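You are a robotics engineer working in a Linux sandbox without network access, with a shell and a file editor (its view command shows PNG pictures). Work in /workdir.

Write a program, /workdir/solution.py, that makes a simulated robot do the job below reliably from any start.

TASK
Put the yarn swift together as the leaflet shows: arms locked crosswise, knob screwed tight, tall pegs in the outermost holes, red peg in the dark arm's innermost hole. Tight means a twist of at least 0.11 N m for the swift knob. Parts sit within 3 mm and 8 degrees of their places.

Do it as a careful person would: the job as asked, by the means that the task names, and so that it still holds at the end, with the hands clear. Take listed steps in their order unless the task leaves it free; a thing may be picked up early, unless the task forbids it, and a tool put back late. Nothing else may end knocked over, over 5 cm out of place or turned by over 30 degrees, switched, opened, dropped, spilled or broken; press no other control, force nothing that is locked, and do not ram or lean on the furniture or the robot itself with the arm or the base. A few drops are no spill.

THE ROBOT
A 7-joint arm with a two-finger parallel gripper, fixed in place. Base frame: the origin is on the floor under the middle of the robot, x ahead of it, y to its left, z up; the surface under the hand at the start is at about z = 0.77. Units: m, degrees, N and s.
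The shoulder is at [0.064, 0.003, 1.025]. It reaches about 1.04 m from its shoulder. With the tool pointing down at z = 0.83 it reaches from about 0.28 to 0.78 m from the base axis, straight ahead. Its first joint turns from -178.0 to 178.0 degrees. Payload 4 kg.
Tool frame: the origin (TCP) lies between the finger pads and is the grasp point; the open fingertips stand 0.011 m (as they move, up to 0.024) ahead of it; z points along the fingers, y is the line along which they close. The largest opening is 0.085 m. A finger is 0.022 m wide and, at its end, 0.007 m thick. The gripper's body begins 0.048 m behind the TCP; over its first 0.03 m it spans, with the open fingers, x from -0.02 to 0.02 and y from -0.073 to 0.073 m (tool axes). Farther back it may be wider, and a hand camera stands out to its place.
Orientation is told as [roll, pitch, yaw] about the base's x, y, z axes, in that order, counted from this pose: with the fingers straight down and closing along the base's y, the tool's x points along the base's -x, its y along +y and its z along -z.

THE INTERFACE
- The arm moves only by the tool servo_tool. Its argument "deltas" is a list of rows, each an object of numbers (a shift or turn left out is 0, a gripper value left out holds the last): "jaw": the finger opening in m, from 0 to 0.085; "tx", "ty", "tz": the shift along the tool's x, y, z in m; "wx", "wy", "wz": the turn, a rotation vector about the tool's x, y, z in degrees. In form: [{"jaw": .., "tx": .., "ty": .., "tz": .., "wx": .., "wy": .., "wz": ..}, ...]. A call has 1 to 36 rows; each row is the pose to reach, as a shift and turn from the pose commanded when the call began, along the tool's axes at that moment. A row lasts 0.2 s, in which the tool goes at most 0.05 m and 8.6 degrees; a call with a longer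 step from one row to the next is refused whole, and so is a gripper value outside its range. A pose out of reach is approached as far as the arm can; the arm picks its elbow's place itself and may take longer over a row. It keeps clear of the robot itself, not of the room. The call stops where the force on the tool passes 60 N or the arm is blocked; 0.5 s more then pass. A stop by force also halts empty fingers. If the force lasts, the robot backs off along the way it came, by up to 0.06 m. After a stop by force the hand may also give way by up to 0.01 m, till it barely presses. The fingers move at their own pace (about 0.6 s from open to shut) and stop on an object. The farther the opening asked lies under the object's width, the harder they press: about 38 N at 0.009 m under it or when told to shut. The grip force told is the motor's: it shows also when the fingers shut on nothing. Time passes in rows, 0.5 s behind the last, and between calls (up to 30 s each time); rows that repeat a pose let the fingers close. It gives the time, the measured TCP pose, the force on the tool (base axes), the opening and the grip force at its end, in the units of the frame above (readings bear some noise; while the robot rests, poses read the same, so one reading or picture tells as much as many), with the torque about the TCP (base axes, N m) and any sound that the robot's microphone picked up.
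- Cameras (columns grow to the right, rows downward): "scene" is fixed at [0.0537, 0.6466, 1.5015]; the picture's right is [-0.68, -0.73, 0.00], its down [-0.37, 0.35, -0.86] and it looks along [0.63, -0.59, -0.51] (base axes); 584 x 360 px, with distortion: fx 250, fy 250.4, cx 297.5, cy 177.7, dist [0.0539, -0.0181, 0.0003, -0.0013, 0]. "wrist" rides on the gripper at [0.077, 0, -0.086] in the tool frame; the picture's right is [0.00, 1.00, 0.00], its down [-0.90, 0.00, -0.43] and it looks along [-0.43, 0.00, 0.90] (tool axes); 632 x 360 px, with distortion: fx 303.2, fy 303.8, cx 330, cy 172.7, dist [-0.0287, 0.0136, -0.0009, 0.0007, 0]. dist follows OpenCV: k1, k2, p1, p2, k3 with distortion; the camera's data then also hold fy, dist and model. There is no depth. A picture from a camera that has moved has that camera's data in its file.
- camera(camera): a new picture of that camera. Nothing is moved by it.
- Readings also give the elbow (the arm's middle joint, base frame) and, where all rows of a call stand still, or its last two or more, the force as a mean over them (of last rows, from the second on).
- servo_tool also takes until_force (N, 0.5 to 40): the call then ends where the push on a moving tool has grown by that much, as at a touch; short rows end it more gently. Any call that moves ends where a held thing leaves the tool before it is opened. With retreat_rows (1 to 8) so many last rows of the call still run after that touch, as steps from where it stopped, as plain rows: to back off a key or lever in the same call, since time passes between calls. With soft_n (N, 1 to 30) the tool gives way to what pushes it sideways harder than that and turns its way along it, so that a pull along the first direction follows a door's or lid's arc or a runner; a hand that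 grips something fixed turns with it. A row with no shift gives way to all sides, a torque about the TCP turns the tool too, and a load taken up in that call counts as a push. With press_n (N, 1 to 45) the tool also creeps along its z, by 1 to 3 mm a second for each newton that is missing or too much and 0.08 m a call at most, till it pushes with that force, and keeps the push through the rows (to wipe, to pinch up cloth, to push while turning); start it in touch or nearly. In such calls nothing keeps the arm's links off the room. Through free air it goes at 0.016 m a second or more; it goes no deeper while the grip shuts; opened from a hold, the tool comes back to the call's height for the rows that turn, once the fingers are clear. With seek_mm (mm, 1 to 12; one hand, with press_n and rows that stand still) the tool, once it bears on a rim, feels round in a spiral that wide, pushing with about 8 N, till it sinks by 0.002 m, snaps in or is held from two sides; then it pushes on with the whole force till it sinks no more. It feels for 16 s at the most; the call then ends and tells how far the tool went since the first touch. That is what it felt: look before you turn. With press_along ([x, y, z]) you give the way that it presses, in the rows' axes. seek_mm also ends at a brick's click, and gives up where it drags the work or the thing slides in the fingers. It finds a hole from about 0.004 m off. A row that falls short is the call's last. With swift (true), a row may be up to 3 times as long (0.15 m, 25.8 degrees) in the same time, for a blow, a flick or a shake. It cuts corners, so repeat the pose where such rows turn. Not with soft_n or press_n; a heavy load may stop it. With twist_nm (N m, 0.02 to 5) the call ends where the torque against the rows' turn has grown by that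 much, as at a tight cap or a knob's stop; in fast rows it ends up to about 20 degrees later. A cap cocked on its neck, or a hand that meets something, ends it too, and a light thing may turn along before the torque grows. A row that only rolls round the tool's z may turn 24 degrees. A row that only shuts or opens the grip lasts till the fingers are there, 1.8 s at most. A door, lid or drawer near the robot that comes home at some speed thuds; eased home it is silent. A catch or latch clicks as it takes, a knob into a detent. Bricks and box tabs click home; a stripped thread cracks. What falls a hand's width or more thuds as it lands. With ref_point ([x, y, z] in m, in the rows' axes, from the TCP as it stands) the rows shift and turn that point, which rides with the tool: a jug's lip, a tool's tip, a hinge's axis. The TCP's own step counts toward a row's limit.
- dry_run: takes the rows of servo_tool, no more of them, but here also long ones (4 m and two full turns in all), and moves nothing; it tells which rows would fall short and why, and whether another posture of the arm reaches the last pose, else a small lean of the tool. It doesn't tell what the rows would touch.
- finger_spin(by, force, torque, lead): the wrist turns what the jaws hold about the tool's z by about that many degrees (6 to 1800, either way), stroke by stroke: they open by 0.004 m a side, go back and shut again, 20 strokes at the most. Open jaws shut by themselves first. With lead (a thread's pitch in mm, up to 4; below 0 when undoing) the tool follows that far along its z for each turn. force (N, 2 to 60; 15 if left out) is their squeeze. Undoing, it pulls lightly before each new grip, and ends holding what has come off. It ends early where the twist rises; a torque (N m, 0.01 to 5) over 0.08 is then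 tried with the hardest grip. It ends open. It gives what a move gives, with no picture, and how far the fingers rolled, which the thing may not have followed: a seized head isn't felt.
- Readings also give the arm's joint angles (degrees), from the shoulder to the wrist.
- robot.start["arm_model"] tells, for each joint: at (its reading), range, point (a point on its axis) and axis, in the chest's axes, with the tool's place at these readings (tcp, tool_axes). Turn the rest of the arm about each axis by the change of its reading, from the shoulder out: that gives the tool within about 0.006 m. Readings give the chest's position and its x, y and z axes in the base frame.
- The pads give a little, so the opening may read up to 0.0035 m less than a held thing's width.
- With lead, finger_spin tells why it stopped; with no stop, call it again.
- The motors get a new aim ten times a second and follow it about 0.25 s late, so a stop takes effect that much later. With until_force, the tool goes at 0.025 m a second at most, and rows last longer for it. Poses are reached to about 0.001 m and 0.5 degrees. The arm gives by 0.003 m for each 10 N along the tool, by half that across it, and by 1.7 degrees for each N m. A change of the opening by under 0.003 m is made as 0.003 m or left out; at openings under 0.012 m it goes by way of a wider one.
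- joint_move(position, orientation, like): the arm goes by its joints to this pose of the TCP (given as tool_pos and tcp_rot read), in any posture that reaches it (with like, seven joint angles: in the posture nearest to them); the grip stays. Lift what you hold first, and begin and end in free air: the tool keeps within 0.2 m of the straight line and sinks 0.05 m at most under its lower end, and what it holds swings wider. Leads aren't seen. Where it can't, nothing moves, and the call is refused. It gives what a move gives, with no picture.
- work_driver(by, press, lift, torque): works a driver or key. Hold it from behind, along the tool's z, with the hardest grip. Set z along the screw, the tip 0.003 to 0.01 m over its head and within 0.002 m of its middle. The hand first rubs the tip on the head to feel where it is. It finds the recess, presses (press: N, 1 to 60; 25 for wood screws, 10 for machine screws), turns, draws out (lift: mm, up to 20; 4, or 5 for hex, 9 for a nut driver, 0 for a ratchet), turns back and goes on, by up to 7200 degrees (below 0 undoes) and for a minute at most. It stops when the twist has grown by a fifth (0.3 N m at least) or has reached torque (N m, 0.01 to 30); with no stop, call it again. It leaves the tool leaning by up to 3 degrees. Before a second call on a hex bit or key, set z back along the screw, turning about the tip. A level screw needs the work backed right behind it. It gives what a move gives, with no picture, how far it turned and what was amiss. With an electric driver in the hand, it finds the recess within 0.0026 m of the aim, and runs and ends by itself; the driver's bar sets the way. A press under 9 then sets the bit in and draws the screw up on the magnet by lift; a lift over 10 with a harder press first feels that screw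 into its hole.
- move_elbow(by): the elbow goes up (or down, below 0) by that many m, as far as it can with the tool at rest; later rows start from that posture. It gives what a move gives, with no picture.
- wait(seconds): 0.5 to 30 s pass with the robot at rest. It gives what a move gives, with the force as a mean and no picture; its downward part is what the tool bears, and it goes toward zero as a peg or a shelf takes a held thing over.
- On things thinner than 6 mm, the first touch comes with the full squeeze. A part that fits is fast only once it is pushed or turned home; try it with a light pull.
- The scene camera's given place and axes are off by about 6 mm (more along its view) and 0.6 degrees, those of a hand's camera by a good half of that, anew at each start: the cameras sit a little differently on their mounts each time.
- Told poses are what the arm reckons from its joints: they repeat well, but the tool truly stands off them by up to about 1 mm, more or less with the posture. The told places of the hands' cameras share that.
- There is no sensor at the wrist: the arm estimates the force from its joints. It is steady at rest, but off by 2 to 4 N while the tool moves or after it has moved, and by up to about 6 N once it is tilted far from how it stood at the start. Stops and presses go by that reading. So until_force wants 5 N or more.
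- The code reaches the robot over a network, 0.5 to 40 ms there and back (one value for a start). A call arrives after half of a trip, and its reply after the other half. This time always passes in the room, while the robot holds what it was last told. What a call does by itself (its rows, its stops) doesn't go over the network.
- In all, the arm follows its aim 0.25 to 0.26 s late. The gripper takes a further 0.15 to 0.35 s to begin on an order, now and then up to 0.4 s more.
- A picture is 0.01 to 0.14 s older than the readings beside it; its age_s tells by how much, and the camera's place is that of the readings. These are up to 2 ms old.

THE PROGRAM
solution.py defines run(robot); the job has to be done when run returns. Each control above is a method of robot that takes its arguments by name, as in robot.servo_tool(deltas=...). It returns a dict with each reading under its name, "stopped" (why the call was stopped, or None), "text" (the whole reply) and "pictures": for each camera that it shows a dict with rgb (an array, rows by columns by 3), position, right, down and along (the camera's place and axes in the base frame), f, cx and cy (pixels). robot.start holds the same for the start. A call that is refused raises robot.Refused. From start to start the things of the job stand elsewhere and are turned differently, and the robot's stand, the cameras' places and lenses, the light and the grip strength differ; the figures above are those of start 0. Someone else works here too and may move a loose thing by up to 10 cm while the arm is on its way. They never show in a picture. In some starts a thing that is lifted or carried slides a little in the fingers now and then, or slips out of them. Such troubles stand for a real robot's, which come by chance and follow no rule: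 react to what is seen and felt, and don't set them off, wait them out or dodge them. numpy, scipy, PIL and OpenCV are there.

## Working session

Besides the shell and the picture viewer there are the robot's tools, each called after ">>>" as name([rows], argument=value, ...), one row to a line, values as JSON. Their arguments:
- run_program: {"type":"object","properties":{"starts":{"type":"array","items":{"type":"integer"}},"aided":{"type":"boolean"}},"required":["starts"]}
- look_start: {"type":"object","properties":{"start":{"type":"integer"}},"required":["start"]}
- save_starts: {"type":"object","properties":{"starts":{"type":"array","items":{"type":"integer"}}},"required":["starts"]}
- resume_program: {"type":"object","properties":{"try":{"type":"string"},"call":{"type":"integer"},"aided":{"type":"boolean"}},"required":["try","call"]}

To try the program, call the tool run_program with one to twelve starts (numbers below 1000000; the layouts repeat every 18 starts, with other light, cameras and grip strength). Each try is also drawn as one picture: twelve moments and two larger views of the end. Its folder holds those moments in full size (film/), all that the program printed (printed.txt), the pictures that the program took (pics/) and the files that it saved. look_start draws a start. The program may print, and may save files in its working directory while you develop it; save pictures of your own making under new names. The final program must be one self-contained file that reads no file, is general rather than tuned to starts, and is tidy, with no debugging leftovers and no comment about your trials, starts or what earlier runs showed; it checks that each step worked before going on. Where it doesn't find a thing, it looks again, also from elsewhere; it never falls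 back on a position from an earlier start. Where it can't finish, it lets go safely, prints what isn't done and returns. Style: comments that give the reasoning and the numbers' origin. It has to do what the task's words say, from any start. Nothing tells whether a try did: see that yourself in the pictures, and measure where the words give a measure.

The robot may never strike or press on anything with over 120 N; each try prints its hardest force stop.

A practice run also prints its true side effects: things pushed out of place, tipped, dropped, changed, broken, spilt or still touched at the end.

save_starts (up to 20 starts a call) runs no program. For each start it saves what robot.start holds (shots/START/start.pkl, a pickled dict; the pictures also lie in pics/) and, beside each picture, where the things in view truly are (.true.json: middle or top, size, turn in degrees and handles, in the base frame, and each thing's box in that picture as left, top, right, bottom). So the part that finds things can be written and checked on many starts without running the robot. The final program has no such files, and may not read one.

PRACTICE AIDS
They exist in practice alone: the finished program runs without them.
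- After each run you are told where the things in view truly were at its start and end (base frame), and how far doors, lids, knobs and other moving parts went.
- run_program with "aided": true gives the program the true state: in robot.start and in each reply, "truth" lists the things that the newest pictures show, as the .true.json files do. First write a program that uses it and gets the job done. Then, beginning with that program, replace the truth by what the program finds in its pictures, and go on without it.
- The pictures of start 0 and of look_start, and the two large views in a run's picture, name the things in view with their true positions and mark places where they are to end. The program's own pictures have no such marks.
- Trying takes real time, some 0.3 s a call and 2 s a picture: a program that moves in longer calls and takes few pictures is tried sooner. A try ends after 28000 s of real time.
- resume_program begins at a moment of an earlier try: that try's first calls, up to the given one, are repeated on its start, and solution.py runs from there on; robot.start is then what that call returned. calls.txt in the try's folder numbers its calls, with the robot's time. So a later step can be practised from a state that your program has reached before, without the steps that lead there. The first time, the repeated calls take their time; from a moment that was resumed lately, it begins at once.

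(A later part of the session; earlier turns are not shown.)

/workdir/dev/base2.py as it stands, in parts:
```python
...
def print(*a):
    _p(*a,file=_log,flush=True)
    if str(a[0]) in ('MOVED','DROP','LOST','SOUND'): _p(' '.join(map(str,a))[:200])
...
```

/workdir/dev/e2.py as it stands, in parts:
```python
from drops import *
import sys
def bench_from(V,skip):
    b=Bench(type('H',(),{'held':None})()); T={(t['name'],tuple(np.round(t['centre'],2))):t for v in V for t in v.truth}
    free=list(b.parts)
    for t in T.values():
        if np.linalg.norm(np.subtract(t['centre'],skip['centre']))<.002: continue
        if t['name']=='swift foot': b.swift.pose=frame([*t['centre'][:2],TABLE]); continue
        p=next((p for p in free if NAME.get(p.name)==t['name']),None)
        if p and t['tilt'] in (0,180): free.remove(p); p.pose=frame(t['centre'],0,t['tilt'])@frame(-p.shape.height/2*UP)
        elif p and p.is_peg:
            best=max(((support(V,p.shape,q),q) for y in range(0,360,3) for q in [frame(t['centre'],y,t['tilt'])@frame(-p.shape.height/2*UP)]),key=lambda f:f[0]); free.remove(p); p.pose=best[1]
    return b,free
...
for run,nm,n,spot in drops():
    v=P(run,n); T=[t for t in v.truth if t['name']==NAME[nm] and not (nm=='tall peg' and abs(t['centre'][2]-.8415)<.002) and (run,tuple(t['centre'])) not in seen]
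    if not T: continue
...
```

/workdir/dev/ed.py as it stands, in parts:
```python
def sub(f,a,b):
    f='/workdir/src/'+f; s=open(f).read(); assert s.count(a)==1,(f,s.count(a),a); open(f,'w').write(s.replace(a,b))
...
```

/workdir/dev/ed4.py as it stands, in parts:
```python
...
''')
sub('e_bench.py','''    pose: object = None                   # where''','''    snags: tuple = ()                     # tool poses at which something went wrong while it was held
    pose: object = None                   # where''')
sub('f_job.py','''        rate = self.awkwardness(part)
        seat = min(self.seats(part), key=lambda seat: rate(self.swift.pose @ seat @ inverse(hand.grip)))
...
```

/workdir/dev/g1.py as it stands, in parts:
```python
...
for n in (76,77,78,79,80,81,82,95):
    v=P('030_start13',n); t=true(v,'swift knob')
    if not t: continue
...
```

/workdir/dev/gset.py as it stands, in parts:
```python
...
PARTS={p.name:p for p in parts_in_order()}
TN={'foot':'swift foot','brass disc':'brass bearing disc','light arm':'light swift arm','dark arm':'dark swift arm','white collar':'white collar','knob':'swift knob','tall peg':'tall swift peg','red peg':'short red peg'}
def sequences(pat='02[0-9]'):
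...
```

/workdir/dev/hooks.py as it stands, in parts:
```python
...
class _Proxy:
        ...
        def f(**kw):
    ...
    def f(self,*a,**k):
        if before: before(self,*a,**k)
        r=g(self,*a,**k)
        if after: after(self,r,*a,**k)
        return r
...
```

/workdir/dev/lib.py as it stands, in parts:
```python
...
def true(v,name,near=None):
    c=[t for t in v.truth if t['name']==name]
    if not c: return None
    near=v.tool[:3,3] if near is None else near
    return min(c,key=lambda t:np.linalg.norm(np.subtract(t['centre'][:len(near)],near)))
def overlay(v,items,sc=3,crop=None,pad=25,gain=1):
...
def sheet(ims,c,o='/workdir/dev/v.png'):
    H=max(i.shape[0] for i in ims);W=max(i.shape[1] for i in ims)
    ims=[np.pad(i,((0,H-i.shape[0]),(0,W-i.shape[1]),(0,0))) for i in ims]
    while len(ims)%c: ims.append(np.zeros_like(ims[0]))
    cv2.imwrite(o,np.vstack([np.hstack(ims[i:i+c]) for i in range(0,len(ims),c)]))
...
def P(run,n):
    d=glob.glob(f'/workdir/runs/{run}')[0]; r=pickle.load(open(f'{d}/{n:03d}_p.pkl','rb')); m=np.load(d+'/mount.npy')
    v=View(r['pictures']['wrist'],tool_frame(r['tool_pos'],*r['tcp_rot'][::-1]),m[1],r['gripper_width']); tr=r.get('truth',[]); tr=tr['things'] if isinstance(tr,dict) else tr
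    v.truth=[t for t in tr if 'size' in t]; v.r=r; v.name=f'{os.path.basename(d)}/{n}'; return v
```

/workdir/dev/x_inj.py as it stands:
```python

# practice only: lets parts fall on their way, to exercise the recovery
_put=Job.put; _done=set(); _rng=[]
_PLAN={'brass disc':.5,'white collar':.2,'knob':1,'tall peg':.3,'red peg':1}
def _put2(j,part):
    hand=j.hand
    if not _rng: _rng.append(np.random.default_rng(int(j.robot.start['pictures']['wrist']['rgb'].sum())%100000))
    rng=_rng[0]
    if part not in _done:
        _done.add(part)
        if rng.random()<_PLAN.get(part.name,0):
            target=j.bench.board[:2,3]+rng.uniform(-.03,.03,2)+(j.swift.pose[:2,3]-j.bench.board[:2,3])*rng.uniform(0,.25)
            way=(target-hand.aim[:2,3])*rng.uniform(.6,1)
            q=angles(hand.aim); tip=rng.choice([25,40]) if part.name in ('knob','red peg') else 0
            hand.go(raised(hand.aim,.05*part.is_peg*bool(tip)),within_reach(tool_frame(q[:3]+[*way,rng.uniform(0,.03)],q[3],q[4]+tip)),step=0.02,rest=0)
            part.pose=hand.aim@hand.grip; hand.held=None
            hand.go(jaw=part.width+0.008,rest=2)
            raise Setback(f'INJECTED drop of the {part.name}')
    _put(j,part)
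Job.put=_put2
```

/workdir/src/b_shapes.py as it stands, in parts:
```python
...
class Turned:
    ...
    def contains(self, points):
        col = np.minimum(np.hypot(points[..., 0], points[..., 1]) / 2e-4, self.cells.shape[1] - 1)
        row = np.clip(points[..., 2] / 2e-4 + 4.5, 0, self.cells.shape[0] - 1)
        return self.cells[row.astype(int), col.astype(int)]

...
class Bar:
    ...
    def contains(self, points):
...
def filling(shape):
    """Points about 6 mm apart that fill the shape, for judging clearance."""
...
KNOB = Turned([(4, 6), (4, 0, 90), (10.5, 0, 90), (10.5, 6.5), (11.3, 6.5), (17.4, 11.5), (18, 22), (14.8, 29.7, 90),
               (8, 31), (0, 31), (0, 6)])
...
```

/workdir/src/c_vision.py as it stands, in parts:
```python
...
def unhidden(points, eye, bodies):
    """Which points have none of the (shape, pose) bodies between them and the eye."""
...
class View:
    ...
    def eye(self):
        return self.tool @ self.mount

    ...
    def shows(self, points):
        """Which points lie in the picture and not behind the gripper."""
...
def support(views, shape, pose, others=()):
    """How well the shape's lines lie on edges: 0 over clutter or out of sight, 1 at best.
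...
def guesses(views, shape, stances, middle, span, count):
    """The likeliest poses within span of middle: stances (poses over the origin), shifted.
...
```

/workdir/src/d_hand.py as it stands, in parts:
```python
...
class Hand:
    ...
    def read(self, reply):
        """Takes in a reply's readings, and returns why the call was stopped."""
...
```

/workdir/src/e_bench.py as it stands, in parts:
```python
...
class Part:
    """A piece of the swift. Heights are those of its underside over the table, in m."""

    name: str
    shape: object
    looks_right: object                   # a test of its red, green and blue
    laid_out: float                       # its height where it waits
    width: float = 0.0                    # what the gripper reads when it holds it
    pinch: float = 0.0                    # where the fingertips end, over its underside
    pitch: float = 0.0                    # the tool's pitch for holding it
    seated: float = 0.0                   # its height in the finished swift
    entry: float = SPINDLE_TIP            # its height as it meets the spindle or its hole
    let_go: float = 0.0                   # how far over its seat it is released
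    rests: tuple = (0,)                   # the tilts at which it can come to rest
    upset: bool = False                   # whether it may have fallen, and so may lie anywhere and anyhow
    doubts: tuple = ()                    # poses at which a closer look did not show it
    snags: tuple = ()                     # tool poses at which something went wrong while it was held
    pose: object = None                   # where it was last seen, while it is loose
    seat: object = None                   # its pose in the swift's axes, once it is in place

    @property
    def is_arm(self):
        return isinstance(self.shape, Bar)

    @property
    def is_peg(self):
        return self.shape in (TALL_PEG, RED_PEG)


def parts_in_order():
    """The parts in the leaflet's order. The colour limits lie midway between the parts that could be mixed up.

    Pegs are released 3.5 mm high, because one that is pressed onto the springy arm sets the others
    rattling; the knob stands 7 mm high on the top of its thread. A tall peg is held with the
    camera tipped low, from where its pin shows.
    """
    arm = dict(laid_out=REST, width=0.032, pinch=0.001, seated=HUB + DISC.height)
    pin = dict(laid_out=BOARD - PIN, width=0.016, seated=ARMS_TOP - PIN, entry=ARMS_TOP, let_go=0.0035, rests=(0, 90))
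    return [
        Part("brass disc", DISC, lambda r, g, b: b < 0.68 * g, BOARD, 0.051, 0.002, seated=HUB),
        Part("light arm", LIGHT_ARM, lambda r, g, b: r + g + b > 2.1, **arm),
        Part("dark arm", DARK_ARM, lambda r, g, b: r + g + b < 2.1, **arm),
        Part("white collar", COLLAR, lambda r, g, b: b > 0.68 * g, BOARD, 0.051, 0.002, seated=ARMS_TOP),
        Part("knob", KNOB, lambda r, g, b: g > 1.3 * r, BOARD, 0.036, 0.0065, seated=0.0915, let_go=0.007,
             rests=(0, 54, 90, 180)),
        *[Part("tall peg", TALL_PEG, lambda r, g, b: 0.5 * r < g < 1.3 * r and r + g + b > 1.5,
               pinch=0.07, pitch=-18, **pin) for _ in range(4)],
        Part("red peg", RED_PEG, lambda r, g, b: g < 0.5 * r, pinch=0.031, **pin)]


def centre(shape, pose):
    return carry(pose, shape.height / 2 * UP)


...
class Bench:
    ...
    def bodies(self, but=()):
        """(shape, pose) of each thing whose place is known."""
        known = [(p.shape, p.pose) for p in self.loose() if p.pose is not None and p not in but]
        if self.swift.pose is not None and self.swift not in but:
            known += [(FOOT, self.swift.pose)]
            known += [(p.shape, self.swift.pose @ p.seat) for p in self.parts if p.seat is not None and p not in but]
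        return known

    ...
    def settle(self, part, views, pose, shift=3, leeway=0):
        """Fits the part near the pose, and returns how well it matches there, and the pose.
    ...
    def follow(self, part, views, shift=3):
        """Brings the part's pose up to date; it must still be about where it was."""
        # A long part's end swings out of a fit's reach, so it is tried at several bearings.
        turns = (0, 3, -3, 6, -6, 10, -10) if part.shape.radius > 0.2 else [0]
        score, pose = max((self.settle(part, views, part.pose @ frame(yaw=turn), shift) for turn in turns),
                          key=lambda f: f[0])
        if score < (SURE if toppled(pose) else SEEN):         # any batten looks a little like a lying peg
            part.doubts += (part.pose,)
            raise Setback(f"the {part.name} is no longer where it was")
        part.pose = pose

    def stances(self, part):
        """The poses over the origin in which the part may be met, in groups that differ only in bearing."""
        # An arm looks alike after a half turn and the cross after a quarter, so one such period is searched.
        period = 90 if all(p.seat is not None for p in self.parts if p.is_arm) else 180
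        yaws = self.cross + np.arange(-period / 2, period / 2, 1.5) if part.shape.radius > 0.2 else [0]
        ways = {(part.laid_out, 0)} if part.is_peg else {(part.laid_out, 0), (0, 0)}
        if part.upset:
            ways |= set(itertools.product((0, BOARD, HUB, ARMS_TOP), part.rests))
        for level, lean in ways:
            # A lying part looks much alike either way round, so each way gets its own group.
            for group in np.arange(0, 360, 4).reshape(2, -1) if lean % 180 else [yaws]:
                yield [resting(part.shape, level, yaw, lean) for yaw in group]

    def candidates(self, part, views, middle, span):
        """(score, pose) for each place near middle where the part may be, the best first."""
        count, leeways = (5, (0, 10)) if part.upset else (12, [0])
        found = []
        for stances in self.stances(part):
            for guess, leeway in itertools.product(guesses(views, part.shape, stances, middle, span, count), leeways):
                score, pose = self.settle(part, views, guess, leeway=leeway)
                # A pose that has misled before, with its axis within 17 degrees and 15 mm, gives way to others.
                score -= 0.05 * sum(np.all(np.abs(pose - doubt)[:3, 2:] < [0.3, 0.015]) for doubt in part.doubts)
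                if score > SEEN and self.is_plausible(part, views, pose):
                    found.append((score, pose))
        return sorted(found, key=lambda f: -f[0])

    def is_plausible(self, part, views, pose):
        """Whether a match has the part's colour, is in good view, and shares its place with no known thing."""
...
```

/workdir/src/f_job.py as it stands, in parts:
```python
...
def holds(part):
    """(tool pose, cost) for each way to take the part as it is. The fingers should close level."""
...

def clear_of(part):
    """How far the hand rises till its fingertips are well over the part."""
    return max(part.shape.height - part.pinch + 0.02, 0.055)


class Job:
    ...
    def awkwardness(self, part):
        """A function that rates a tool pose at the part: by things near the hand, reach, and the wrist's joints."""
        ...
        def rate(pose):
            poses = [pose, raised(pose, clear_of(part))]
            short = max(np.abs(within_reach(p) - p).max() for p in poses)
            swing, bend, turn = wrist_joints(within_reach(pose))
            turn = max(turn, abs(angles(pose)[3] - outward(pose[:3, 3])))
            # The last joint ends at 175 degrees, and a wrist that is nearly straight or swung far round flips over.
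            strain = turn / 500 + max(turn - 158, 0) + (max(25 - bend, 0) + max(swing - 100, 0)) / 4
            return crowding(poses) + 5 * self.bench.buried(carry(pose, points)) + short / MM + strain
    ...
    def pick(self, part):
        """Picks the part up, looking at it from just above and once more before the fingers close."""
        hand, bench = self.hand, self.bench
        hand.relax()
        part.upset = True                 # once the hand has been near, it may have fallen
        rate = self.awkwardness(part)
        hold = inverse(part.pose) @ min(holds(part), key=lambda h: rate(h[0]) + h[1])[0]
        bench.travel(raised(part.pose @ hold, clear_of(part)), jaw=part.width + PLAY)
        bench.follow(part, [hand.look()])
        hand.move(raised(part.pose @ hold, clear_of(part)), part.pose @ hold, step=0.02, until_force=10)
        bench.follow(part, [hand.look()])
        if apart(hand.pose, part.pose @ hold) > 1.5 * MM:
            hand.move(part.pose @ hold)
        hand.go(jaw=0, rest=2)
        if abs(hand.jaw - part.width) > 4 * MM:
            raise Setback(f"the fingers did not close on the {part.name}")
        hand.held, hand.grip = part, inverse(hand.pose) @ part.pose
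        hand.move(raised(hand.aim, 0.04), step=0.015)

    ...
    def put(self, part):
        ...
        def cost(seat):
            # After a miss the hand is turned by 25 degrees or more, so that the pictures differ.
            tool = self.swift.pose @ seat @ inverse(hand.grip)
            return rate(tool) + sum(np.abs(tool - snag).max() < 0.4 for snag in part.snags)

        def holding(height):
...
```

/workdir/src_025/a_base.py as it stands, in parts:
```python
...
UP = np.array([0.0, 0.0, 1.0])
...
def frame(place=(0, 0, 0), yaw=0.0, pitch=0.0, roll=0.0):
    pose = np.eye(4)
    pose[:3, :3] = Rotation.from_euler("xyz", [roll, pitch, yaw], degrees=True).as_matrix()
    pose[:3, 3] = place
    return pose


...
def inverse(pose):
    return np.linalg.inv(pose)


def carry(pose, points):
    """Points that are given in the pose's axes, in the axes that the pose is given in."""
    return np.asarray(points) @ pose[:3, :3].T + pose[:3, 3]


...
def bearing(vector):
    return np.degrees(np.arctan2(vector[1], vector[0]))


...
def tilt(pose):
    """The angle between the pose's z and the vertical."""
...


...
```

View /workdir/dev/v.png

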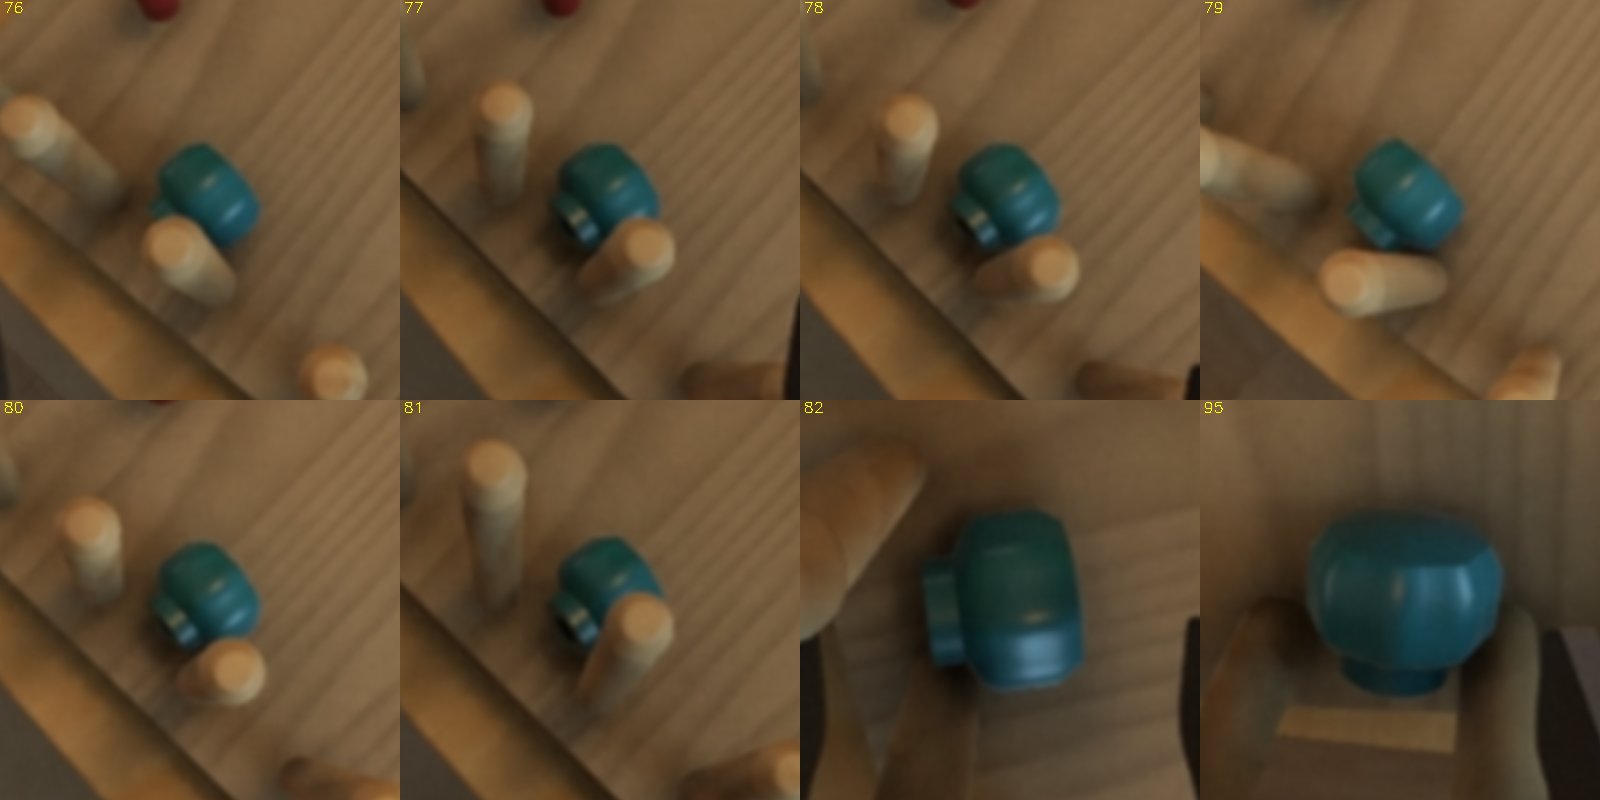

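```bash
cd /workdir/dev; cat > g2.py <<'E'
from lib import *
import sys
src=open('e2.py').read().split('seen={}')[0].replace('from drops import *','')
NAME={'foot':'swift foot','brass disc':'brass bearing disc','light arm':'light swift arm','dark arm':'dark swift arm','white collar':'white collar','knob':'swift knob','tall peg':'tall swift peg','red peg':'short red peg'}
exec(src)
V=[P('030_start13',n) for n in (79,80,81)]; t=true(V[0],'swift knob')
b,free=bench_from(V,t); part=next(p for p in free if p.name=='knob'); part.upset=True
best=max(((support(V,KNOB,q,b.bodies()),y,q) for y in range(0,360,3) for q in [frame(t['centre'],y,t['tilt'])@frame(-KNOB.height/2*UP)]),key=lambda f:f[0]); print(best[:2])
for lee in (0,10):
    s,p=b.settle(part,V,best[2],leeway=lee); others=b.bodies(but=[part]); pts=carry(p,filling(KNOB))
    print(lee,s,centre(KNOB,p),tilt(p),b.is_plausible(part,V,p),[round(sh.contains(carry(inverse(pl),pts)).mean(),3) for sh,pl in others],[(v.shows(pts)&unhidden(pts,v.eye[:3,3],others)).mean() for v in V])
spot=np.array(t['centre'][:2])
for st in b.stances(part):
    for g in guesses(V,KNOB,st,spot,.14,5):
        if np.linalg.norm(centre(KNOB,g)[:2]-spot)<.02:
            r=[b.settle(part,V,g,leeway=l) for l in (0,10)]
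            print(f'z {centre(KNOB,g)[2]:.3f} t{tilt(g):.0f} h{bearing(g[:3,2]):.0f}',[(round(s,2),round(tilt(p)),b.is_plausible(part,V,p)) for s,p in r])
sheet([overlay(v,[(KNOB,p,others)],sc=4,crop=(80,80)) for v in V+[P('030_start13',82),P('030_start13',95)]],5)
E
python g2.py
```

```text
(np.float64(0.6509298159810177), 357)
0 0.6511707017148701 [0.45 0.48 0.81] 94.0 True [np.float64(0.0), np.float64(0.0), np.float64(0.0), np.float64(0.0), np.float64(0.0), np.float64(0.0), np.float64(0.0), np.float64(0.0), np.float64(0.0), np.float64(0.0)] [np.float64(1.0), np.float64(1.0), np.float64(0.711340206185567)]
10 0.5955413374449692 [0.45 0.48 0.81] 95.49341307328991 True [np.float64(0.0), np.float64(0.0), np.float64(0.0), np.float64(0.0), np.float64(0.0), np.float64(0.0), np.float64(0.0), np.float64(0.0), np.float64(0.0), np.float64(0.0)] [np.float64(1.0), np.float64(1.0), np.float64(0.711340206185567)]
z 0.788 t54 h0 [(np.float64(0.36), 54, np.True_), (np.float64(0.36), 42, np.True_)]
z 0.788 t54 h160 [(np.float64(0.35), 54, np.True_), (np.float64(0.33), 48, np.True_)]
z 0.788 t54 h-4 [(np.float64(0.39), 54, np.True_), (np.float64(0.53), 41, np.True_)]
z 0.788 t54 h-60 [(np.float64(0.39), 54, np.True_), (np.float64(0.37), 56, np.True_)]
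z 0.814 t54 h160 [(np.float64(0.48), 54, np.True_), (np.float64(0.43), 61, np.True_)]
z 0.814 t54 h-28 [(np.float64(0.49), 54, np.True_), (np.float64(0.43), 55, np.True_)]
z 0.838 t54 h160 [(np.float64(0.31), 54, np.True_), (np.float64(0.35), 45, np.True_)]
z 0.838 t54 h-12 [(np.float64(0.39), 54, False), (np.float64(0.52), 43, np.True_)]
z 0.868 t54 h24 [(np.float64(0.22), 54, False), (np.float64(0.18), 44, False)]
z 0.868 t54 h-120 [(np.float64(0.3), 54, False), (np.float64(0.21), 62, False)]
z 0.785 t0 h0 [(np.float64(0.41), 0, np.True_), (np.float64(0.42), 14, np.True_)]
z 0.811 t0 h0 [(np.float64(0.6), 0, np.True_), (np.float64(0.53), 11, np.True_)]
z 0.786 t180 h0 [(np.float64(0.23), 180, np.True_), (np.float64(0.23), 171, np.True_)]
z 0.814 t90 h0 [(np.float64(0.64), 90, np.True_), (np.float64(0.6), 95, np.True_)]
z 0.814 t90 h-4 [(np.float64(0.66), 90, np.True_), (np.float64(0.6), 95, np.True_)]
z 0.812 t180 h0 [(np.float64(0.38), 180, np.True_), (np.float64(0.35), 162, np.True_)]
z 0.812 t180 h0 [(np.float64(0.16), 180, False), (np.float64(0.14), 170, np.True_)]
z 0.836 t0 h0 [(np.float64(0.36), 0, False), (np.float64(0.47), 2, False)]
z 0.838 t90 h176 [(np.float64(0.33), 90, np.True_), (np.float64(0.31), 83, np.True_)]
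z 0.836 t180 h0 [(np.float64(0.24), 180, np.True_), (np.float64(0.25), 174, False)]
z 0.865 t0 h0 [(np.float64(0.26), 0, False), (np.float64(0.25), 18, False)]
z 0.865 t0 h0 [(np.float64(0.19), 0, np.True_), (np.float64(0.14), 5, np.True_)]
```

View /workdir/dev/v.png

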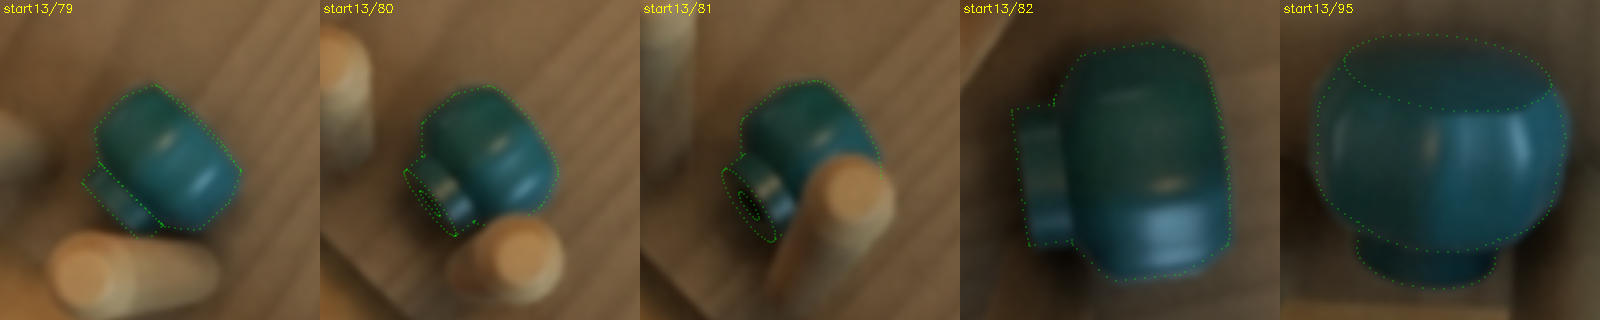

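```bash
cd /workdir/dev; sed -i 's/for n in (79,80,81)/for n in (76,77,78)/' g2.py; python g2.py | cut -c1-400 | sed 's/np.float64//g; s/np\.//g'; grep -n "p7[0-9]\]\|p8[01]\]" ../runs/030_start13/log.txt | cut -c1-200
```

```text
((0.6387295656036764), 357)
0 0.63834360723517 [0.45 0.48 0.81] 94.0 True [(0.0), (0.0), (0.0), (0.0), (0.0), (0.0), (0.0), (0.0), (0.0), (0.0)] [(0.9072164948453608), (0.9072164948453608), (1.0)]
10 0.6166585967631031 [0.46 0.48 0.81] 82.6956224678034 True [(0.0), (0.0), (0.0), (0.0), (0.0), (0.0), (0.0), (0.0), (0.0), (0.0)] [(0.9484536082474226), (0.9175257731958762), (1.0)]
z 0.788 t54 h176 [((0.36), 54, True_), ((0.44), 48, True_)]
z 0.788 t54 h-80 [((0.39), 54, True_), ((0.45), 52, True_)]
z 0.814 t54 h160 [((0.52), 54, True_), ((0.43), 64, True_)]
z 0.814 t54 h-24 [((0.41), 54, True_), ((0.35), 56, True_)]
z 0.838 t54 h160 [((0.44), 54, True_), ((0.42), 47, True_)]
z 0.838 t54 h-12 [((0.39), 54, True_), ((0.52), 44, True_)]
z 0.868 t54 h8 [((0.19), 54, False), ((0.18), 50, False)]
z 0.785 t0 h0 [((0.35), 0, True_), ((0.46), 16, True_)]
z 0.811 t0 h0 [((0.56), 0, True_), ((0.48), 12, True_)]
z 0.786 t180 h0 [((0.28), 180, True_), ((0.34), 160, True_)]
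z 0.786 t180 h0 [((0.17), 180, False_), ((0.25), 166, False_)]
z 0.814 t90 h176 [((0.35), 90, True_), ((0.29), 97, True_)]
z 0.814 t90 h-176 [((0.36), 90, True_), ((0.34), 98, True_)]
z 0.812 t180 h0 [((0.42), 180, True_), ((0.34), 163, True_)]
z 0.812 t180 h0 [((0.1), 180, False), ((0.09), 166, False)]
z 0.836 t0 h0 [((0.46), 0, False), ((0.5), 12, True_)]
z 0.836 t180 h0 [((0.27), 180, False), ((0.37), 167, True_)]
z 0.865 t0 h0 [((0.3), 0, False), ((0.33), 13, False)]
z 0.866 t180 h0 [((0.21), 180, False), ((0.2), 173, False)]
138:[ 386.3 c181 p70]   at [0.58, 0.0, 1.12, 180.0, 22.0, 0.0] [4, 12, 6, 83, -2, 63, 2]
139:[ 389.9 c183 p71]   at [0.492, 0.307, 1.12, 212.0, 22.0, 0.0] [29, 14, -9, 80, 5, 64, -7]
140:[ 389.9 c184 p72]   cand foot 3 0.6 0.77 [0.529, 0.188, 0.77] t0 err [ 0.5 -0.4 -0.2] tilt 0.0/0
141:[ 403.6 c185 p72]   at [0.509, 0.126, 1.0, 193.913, 22.0, 0.0] [15, 10, -1, 109, 2, 39, -3]
142:[ 405.8 c187 p73]   at [0.528, 0.214, 1.0, 202.089, 22.0, 0.0] [22, 17, -4, 100, 4, 42, -6]
143:[ 407.9 c189 p74]   at [0.438, 0.182, 1.0, 202.567, 22.0, 0.0] [21, 4, -6, 116, 4, 38, -7]
144:[ 407.9 c190 p75]   cand foot 3 0.14 0.80 [0.53, 0.187, 0.77] t0 err [ 0.8 -0.9 -0.2] tilt 0.0/0
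145:[ 407.9 c190 p75]   cand red peg 3 0.6 0.68 [0.499, 0.547, 0.779] t0 err [ 1.3  0.7 -0.5] tilt 0.1/0
146:[ 420.8 c191 p75]   at [0.436, 0.412, 1.0, 223.347, 38.0, 0.0] [44, 16, -6, 110, 21, 17, -25]
147:[ 422.8 c193 p76]   at [0.389, 0.457, 1.0, 229.594, 38.0, 0.0] [50, 17, -8, 110, 22, 17, -27]
148:[ 424.4 c195 p77]   at [0.387, 0.459, 1.0, 229.869, 30.901, 0.0] [50, 19, -8, 101, 13, 30, -16]
149:[ 424.4 c196 p78]   cand red peg 3 0.14 0.74 [0.499, 0.546, 0.779] t0 err [ 0.8  0.1 -0.5] tilt 0.2/0
150:[ 424.4 c196 p78]   cand tall peg 3 0.14 0.65 [0.437, 0.457, 0.779] t0 | 0.57 [0.433, 0.506, 0.779] t0 | 0.50 [0.429, 0.556, 0.779] t0 err [-0.  -0.6 -0.5] tilt 0.2/0
151:[ 428.8 c197 p78]   at [0.447, 0.392, 1.0, 221.273, 22.0, 0.0] [40, 21, -8, 94, 7, 44, -10]
152:[ 430.8 c199 p79]   at [0.397, 0.45, 1.0, 228.565, 28.724, 0.0] [48, 20, -9, 99, 11, 33, -15]
153:[ 432.5 c201 p80]   at [0.358, 0.411, 1.0, 228.942, 22.0, 0.0] [48, 16, -10, 101, 9, 41, -14]
154:[ 432.5 c202 p81]   cand tall peg 3 0.14 0.62 [0.441, 0.406, 0.779] t0 | 0.59 [0.434, 0.506, 0.779] t0 | 0.52 [0.43, 0.556, 0.779] t0 err [ 0.1 -0.7 -0.5] tilt 0.2/0
155:[ 432.5 c202 p81]   cand tall peg 3 0.14 0.59 [0.434, 0.506, 0.779] t0 | 0.52 [0.43, 0.556, 0.779] t0 err [ 1.   0.  -0.5] tilt 0.2/0
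156:[ 432.5 c202 p81]   cand tall peg 3 0.14 0.52 [0.43, 0.556, 0.779] t0 err [ 0.2 -0.  -0.5] tilt 0.2/0
157:[ 432.5 c202 p81]   cand knob 3 0.14 0.55 [0.454, 0.477, 0.796] t0 | 0.52 [0.468, 0.473, 0.804] t54 | 0.51 [0.438, 0.475, 0.814] t46 err [ 0.5  0.1 -2.5] tilt 0.0/94
158:[ 432.5 c202 p81] PICK knob [0.454, 0.477, 0.796] tilt 0 heading 0
159:[ 465.8 c203 p81]   at [0.454, 0.474, 0.883, 260.0, 16.0, 0.0] [35, 43, -20, 80, 6, 46, 28]
```

```bash
cd /workdir/dev; python - <<'E'
from ed import *
sub('e_bench.py','''    doubts: tuple = ()                    # poses at which a closer look did not show it
''','''    misses: tuple = ()                    # (its supposed pose, tool pose) for each vain try to take it
''')
sub('e_bench.py','''            part.doubts += (part.pose,)
''','')
sub('e_bench.py','''            # A lying part looks much alike either way round, so each way gets its own group.
            for group in np.arange(0, 360, 4).reshape(2, -1) if lean % 180 else [yaws]:
''','''            # A lying part looks much alike either way round, so no group holds opposite bearings.
            for group in np.arange(0, 360, 4).reshape(3, -1) if lean % 180 else [yaws]:
''')
sub('e_bench.py','''for doubt in part.doubts)''','''for doubt, _ in part.misses)''')
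sub('f_job.py','''def clear_of(part):''','''def repeats(tool, failed):
    """How many of the failed tool poses lie within 25 degrees and 4 cm: a new try should differ from them."""
    return sum(np.all(np.abs(tool - other)[:3] < [0.4, 0.4, 0.4, 0.04]) for other in failed)


def clear_of(part):''')
sub('f_job.py','''        rate = self.awkwardness(part)
        hold = inverse(part.pose) @ min(holds(part), key=lambda h: rate(h[0]) + h[1])[0]
''','''        rate, failed = self.awkwardness(part), [tool for _, tool in part.misses]
        tool, _ = min(holds(part), key=lambda h: rate(h[0]) + h[1] + repeats(h[0], failed))
        hold = inverse(part.pose) @ tool
        part.misses += ((part.pose, tool),)         # till the fingers hold it
''')
sub('f_job.py','''        hand.held, hand.grip = part, inverse(hand.pose) @ part.pose
''','''        hand.held, hand.grip, part.misses = part, inverse(hand.pose) @ part.pose, ()
''')
sub('f_job.py','''            # After a miss the hand is turned by 25 degrees or more, so that the pictures differ.
            tool = self.swift.pose @ seat @ inverse(hand.grip)
            return rate(tool) + sum(np.abs(tool - snag).max() < 0.4 for snag in part.snags)
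''','''            tool = self.swift.pose @ seat @ inverse(hand.grip)
            return rate(tool) + repeats(tool, part.snags)
''')
E
cd ..; grep -n "doubt" src/*.py dev/hooks.py; awk 'length>120{print FILENAME": "FNR}' src/*.py; cd dev; python g2.py | grep t90 | sed 's/np.float64//g; s/np\.//g'; cd ..; dev/build.sh dev dev/x_inj.py
```

```text
src/e_bench.py:209:                score -= 0.05 * sum(np.all(np.abs(pose - doubt)[:3, 2:] < [0.3, 0.015]) for doubt, _ in part.misses)
z 0.788 t90 h4 [((0.41), 90, True_), ((0.59), 83, True_)]
z 0.814 t90 h-176 [((0.36), 90, True_), ((0.34), 98, True_)]
1457 solution.py
```

>>> run_program(starts=[13,31,5], aided=true)

```text
start 13: the program ran to its end; ended at 1336 s after 481 calls; force stops 0; side effects: none; picture: runs/031_start13/film.png
truly, at the start (base frame, m): swift foot middle [0.529, 0.188, 0.823], turned 96.0 degrees; brass bearing disc middle [0.574, 0.536, 0.802], turned -86.0 degrees; light swift arm middle [0.606, -0.223, 0.799], turned -17.0 degrees; dark swift arm middle [0.625, -0.16, 0.799], turned -17.0 degrees; white collar middle [0.581, 0.448, 0.801], turned -86.0 degrees; tall swift peg middle [0.43, 0.556, 0.842], turned -86.0 degrees; tall swift peg middle [0.433, 0.506, 0.842], turned -86.0 degrees; tall swift peg middle [0.437, 0.457, 0.842], turned -86.0 degrees; tall swift peg middle [0.441, 0.407, 0.842], turned -86.0 degrees; short red peg middle [0.498, 0.546, 0.812], turned -86.0 degrees; swift knob middle [0.504, 0.467, 0.811], turned -86.0 degrees; peg board middle [0.523, 0.488, 0.783], turned -86.0 degrees
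truly, at the end (base frame, m): swift foot middle [0.529, 0.188, 0.823], turned 96.0 degrees; light swift arm middle [0.53, 0.188, 0.841], turned 48.0 degrees; dark swift arm middle [0.529, 0.188, 0.841], turned -42.0 degrees; white collar middle [0.53, 0.188, 0.855], turned -81.0 degrees; tall swift peg middle [0.374, 0.329, 0.895], turned -17.0 degrees; tall swift peg middle [0.67, 0.344, 0.895], turned -101.0 degrees; tall swift peg middle [0.389, 0.032, 0.895], turned -3.0 degrees; tall swift peg middle [0.684, 0.046, 0.895], turned 77.0 degrees; short red peg middle [0.463, 0.248, 0.865], turned -57.0 degrees; swift knob middle [0.529, 0.188, 0.877], turned -11.0 degrees
Setback: INJECTED drop of the knob.
Setback: the knob is no longer where it was.
Setback: the knob is no longer where it was.
Setback: the knob is no longer where it was.
Setback: the knob is no longer where it was.
Setback: INJECTED drop of the red peg.
The swift is put together.

start 31: the program ran to its end; ended at 1125 s after 425 calls; force stops 0; side effects: none; picture: runs/031_start31/film.png
truly, at the start (base frame, m): swift foot middle [0.529, 0.188, 0.823], turned 96.0 degrees; brass bearing disc middle [0.574, 0.536, 0.802], turned -86.0 degrees; light swift arm middle [0.606, -0.223, 0.799], turned -17.0 degrees; dark swift arm middle [0.625, -0.16, 0.799], turned -17.0 degrees; white collar middle [0.581, 0.448, 0.801], turned -86.0 degrees; tall swift peg middle [0.43, 0.556, 0.842], turned -86.0 degrees; tall swift peg middle [0.433, 0.506, 0.842], turned -86.0 degrees; tall swift peg middle [0.437, 0.457, 0.842], turned -86.0 degrees; tall swift peg middle [0.441, 0.407, 0.842], turned -86.0 degrees; short red peg middle [0.498, 0.546, 0.812], turned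 -86.0 degrees; swift knob middle [0.504, 0.467, 0.811], turned -86.0 degrees; arm rest board middle [0.615, -0.191, 0.78], turned -107.0 degrees
truly, at the end (base frame, m): swift foot middle [0.529, 0.188, 0.823], turned 96.0 degrees; brass bearing disc middle [0.535, 0.469, 0.815], turned -69.0 degrees; light swift arm middle [0.606, -0.223, 0.799], turned -17.0 degrees; dark swift arm middle [0.625, -0.16, 0.799], turned -17.0 degrees; white collar middle [0.581, 0.448, 0.801], turned -86.0 degrees; tall swift peg middle [0.43, 0.556, 0.842], turned -86.0 degrees; tall swift peg middle [0.433, 0.506, 0.842], turned -86.0 degrees; tall swift peg middle [0.437, 0.457, 0.842], turned -86.0 degrees; tall swift peg middle [0.441, 0.407, 0.842], turned -86.0 degrees; short red peg middle [0.498, 0.546, 0.812], turned -86.0 degrees; swift knob middle [0.498, 0.465, 0.811], turned -88.0 degrees; peg board middle [0.523, 0.488, 0.783], turned -86.0 degrees
Setback: INJECTED drop of the brass disc.
Setback: the brass disc is no longer where it was.
Setback: the brass disc is nowhere to be seen.
Setback: the brass disc is nowhere to be seen.
Setback: the brass disc is nowhere to be seen.
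Setback: the brass disc is nowhere to be seen.
Not done: put the brass disc in place; put the light arm in place; put the dark arm in place; put the white collar in place; put the knob in place; put the tall peg in place; put the tall peg in place; put the tall peg in place; put the tall peg in place; put the red peg in place; screw the knob tight.

start 5: the program ran to its end; ended at 1623 s after 519 calls; force stops 0; side effects: none; picture: runs/031_start5/film.png
truly, at the start (base frame, m): swift foot middle [0.644, 0.081, 0.823], turned -144.0 degrees; brass bearing disc middle [0.625, 0.45, 0.802], turned -84.0 degrees; light swift arm middle [0.743, -0.328, 0.799], turned 14.0 degrees; dark swift arm middle [0.727, -0.264, 0.799], turned 14.0 degrees; white collar middle [0.635, 0.363, 0.801], turned -84.0 degrees; tall swift peg middle [0.48, 0.465, 0.842], turned -84.0 degrees; tall swift peg middle [0.485, 0.415, 0.842], turned -84.0 degrees; tall swift peg middle [0.491, 0.365, 0.842], turned -84.0 degrees; tall swift peg middle [0.497, 0.316, 0.842], turned -84.0 degrees; short red peg middle [0.549, 0.457, 0.812], turned -84.0 degrees; swift knob middle [0.558, 0.378, 0.811], turned -84.0 degrees; peg board middle [0.576, 0.4, 0.783], turned -84.0 degrees
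truly, at the end (base frame, m): swift foot middle [0.644, 0.081, 0.823], turned -144.0 degrees; light swift arm middle [0.645, 0.082, 0.841], turned 49.0 degrees; dark swift arm middle [0.644, 0.081, 0.841], turned -42.0 degrees; white collar middle [0.644, 0.081, 0.855], turned -75.0 degrees; tall swift peg middle [0.506, -0.076, 0.895], turned 163.0 degrees; tall swift peg middle [0.536, 0.156, 0.778], turned 81.0 degrees; tall swift peg middle [0.783, 0.24, 0.895], turned 94.0 degrees; tall swift peg middle [0.802, -0.058, 0.895], turned 65.0 degrees; short red peg middle [0.549, 0.457, 0.811], turned -84.0 degrees; swift knob middle [0.644, 0.081, 0.877], turned -172.0 degrees; peg board middle [0.576, 0.4, 0.783], turned -84.0 degrees; checked napkin middle [0.869, 0.415, 0.807], its own corners [[0.95, 0.32, 0.783], [0.796, 0.455, 0.775], [0.908, 0.497, 0.775], [0.93, 0.472, 0.775]], 23% lying open
Setback: INJECTED drop of the knob.
Setback: INJECTED drop of the tall peg.
Setback: INJECTED drop of the tall peg.
Setback: INJECTED drop of the tall peg.
Setback: the tall peg is no longer where it was.
Setback: the tall peg is no longer where it was.
Setback: the tall peg is no longer where it was.
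Setback: the tall peg is no longer where it was.
Setback: the tall peg is no longer where it was.
Setback: the tall peg is no longer where it was.
Not done: put the tall peg in place; put the red peg in place.
```

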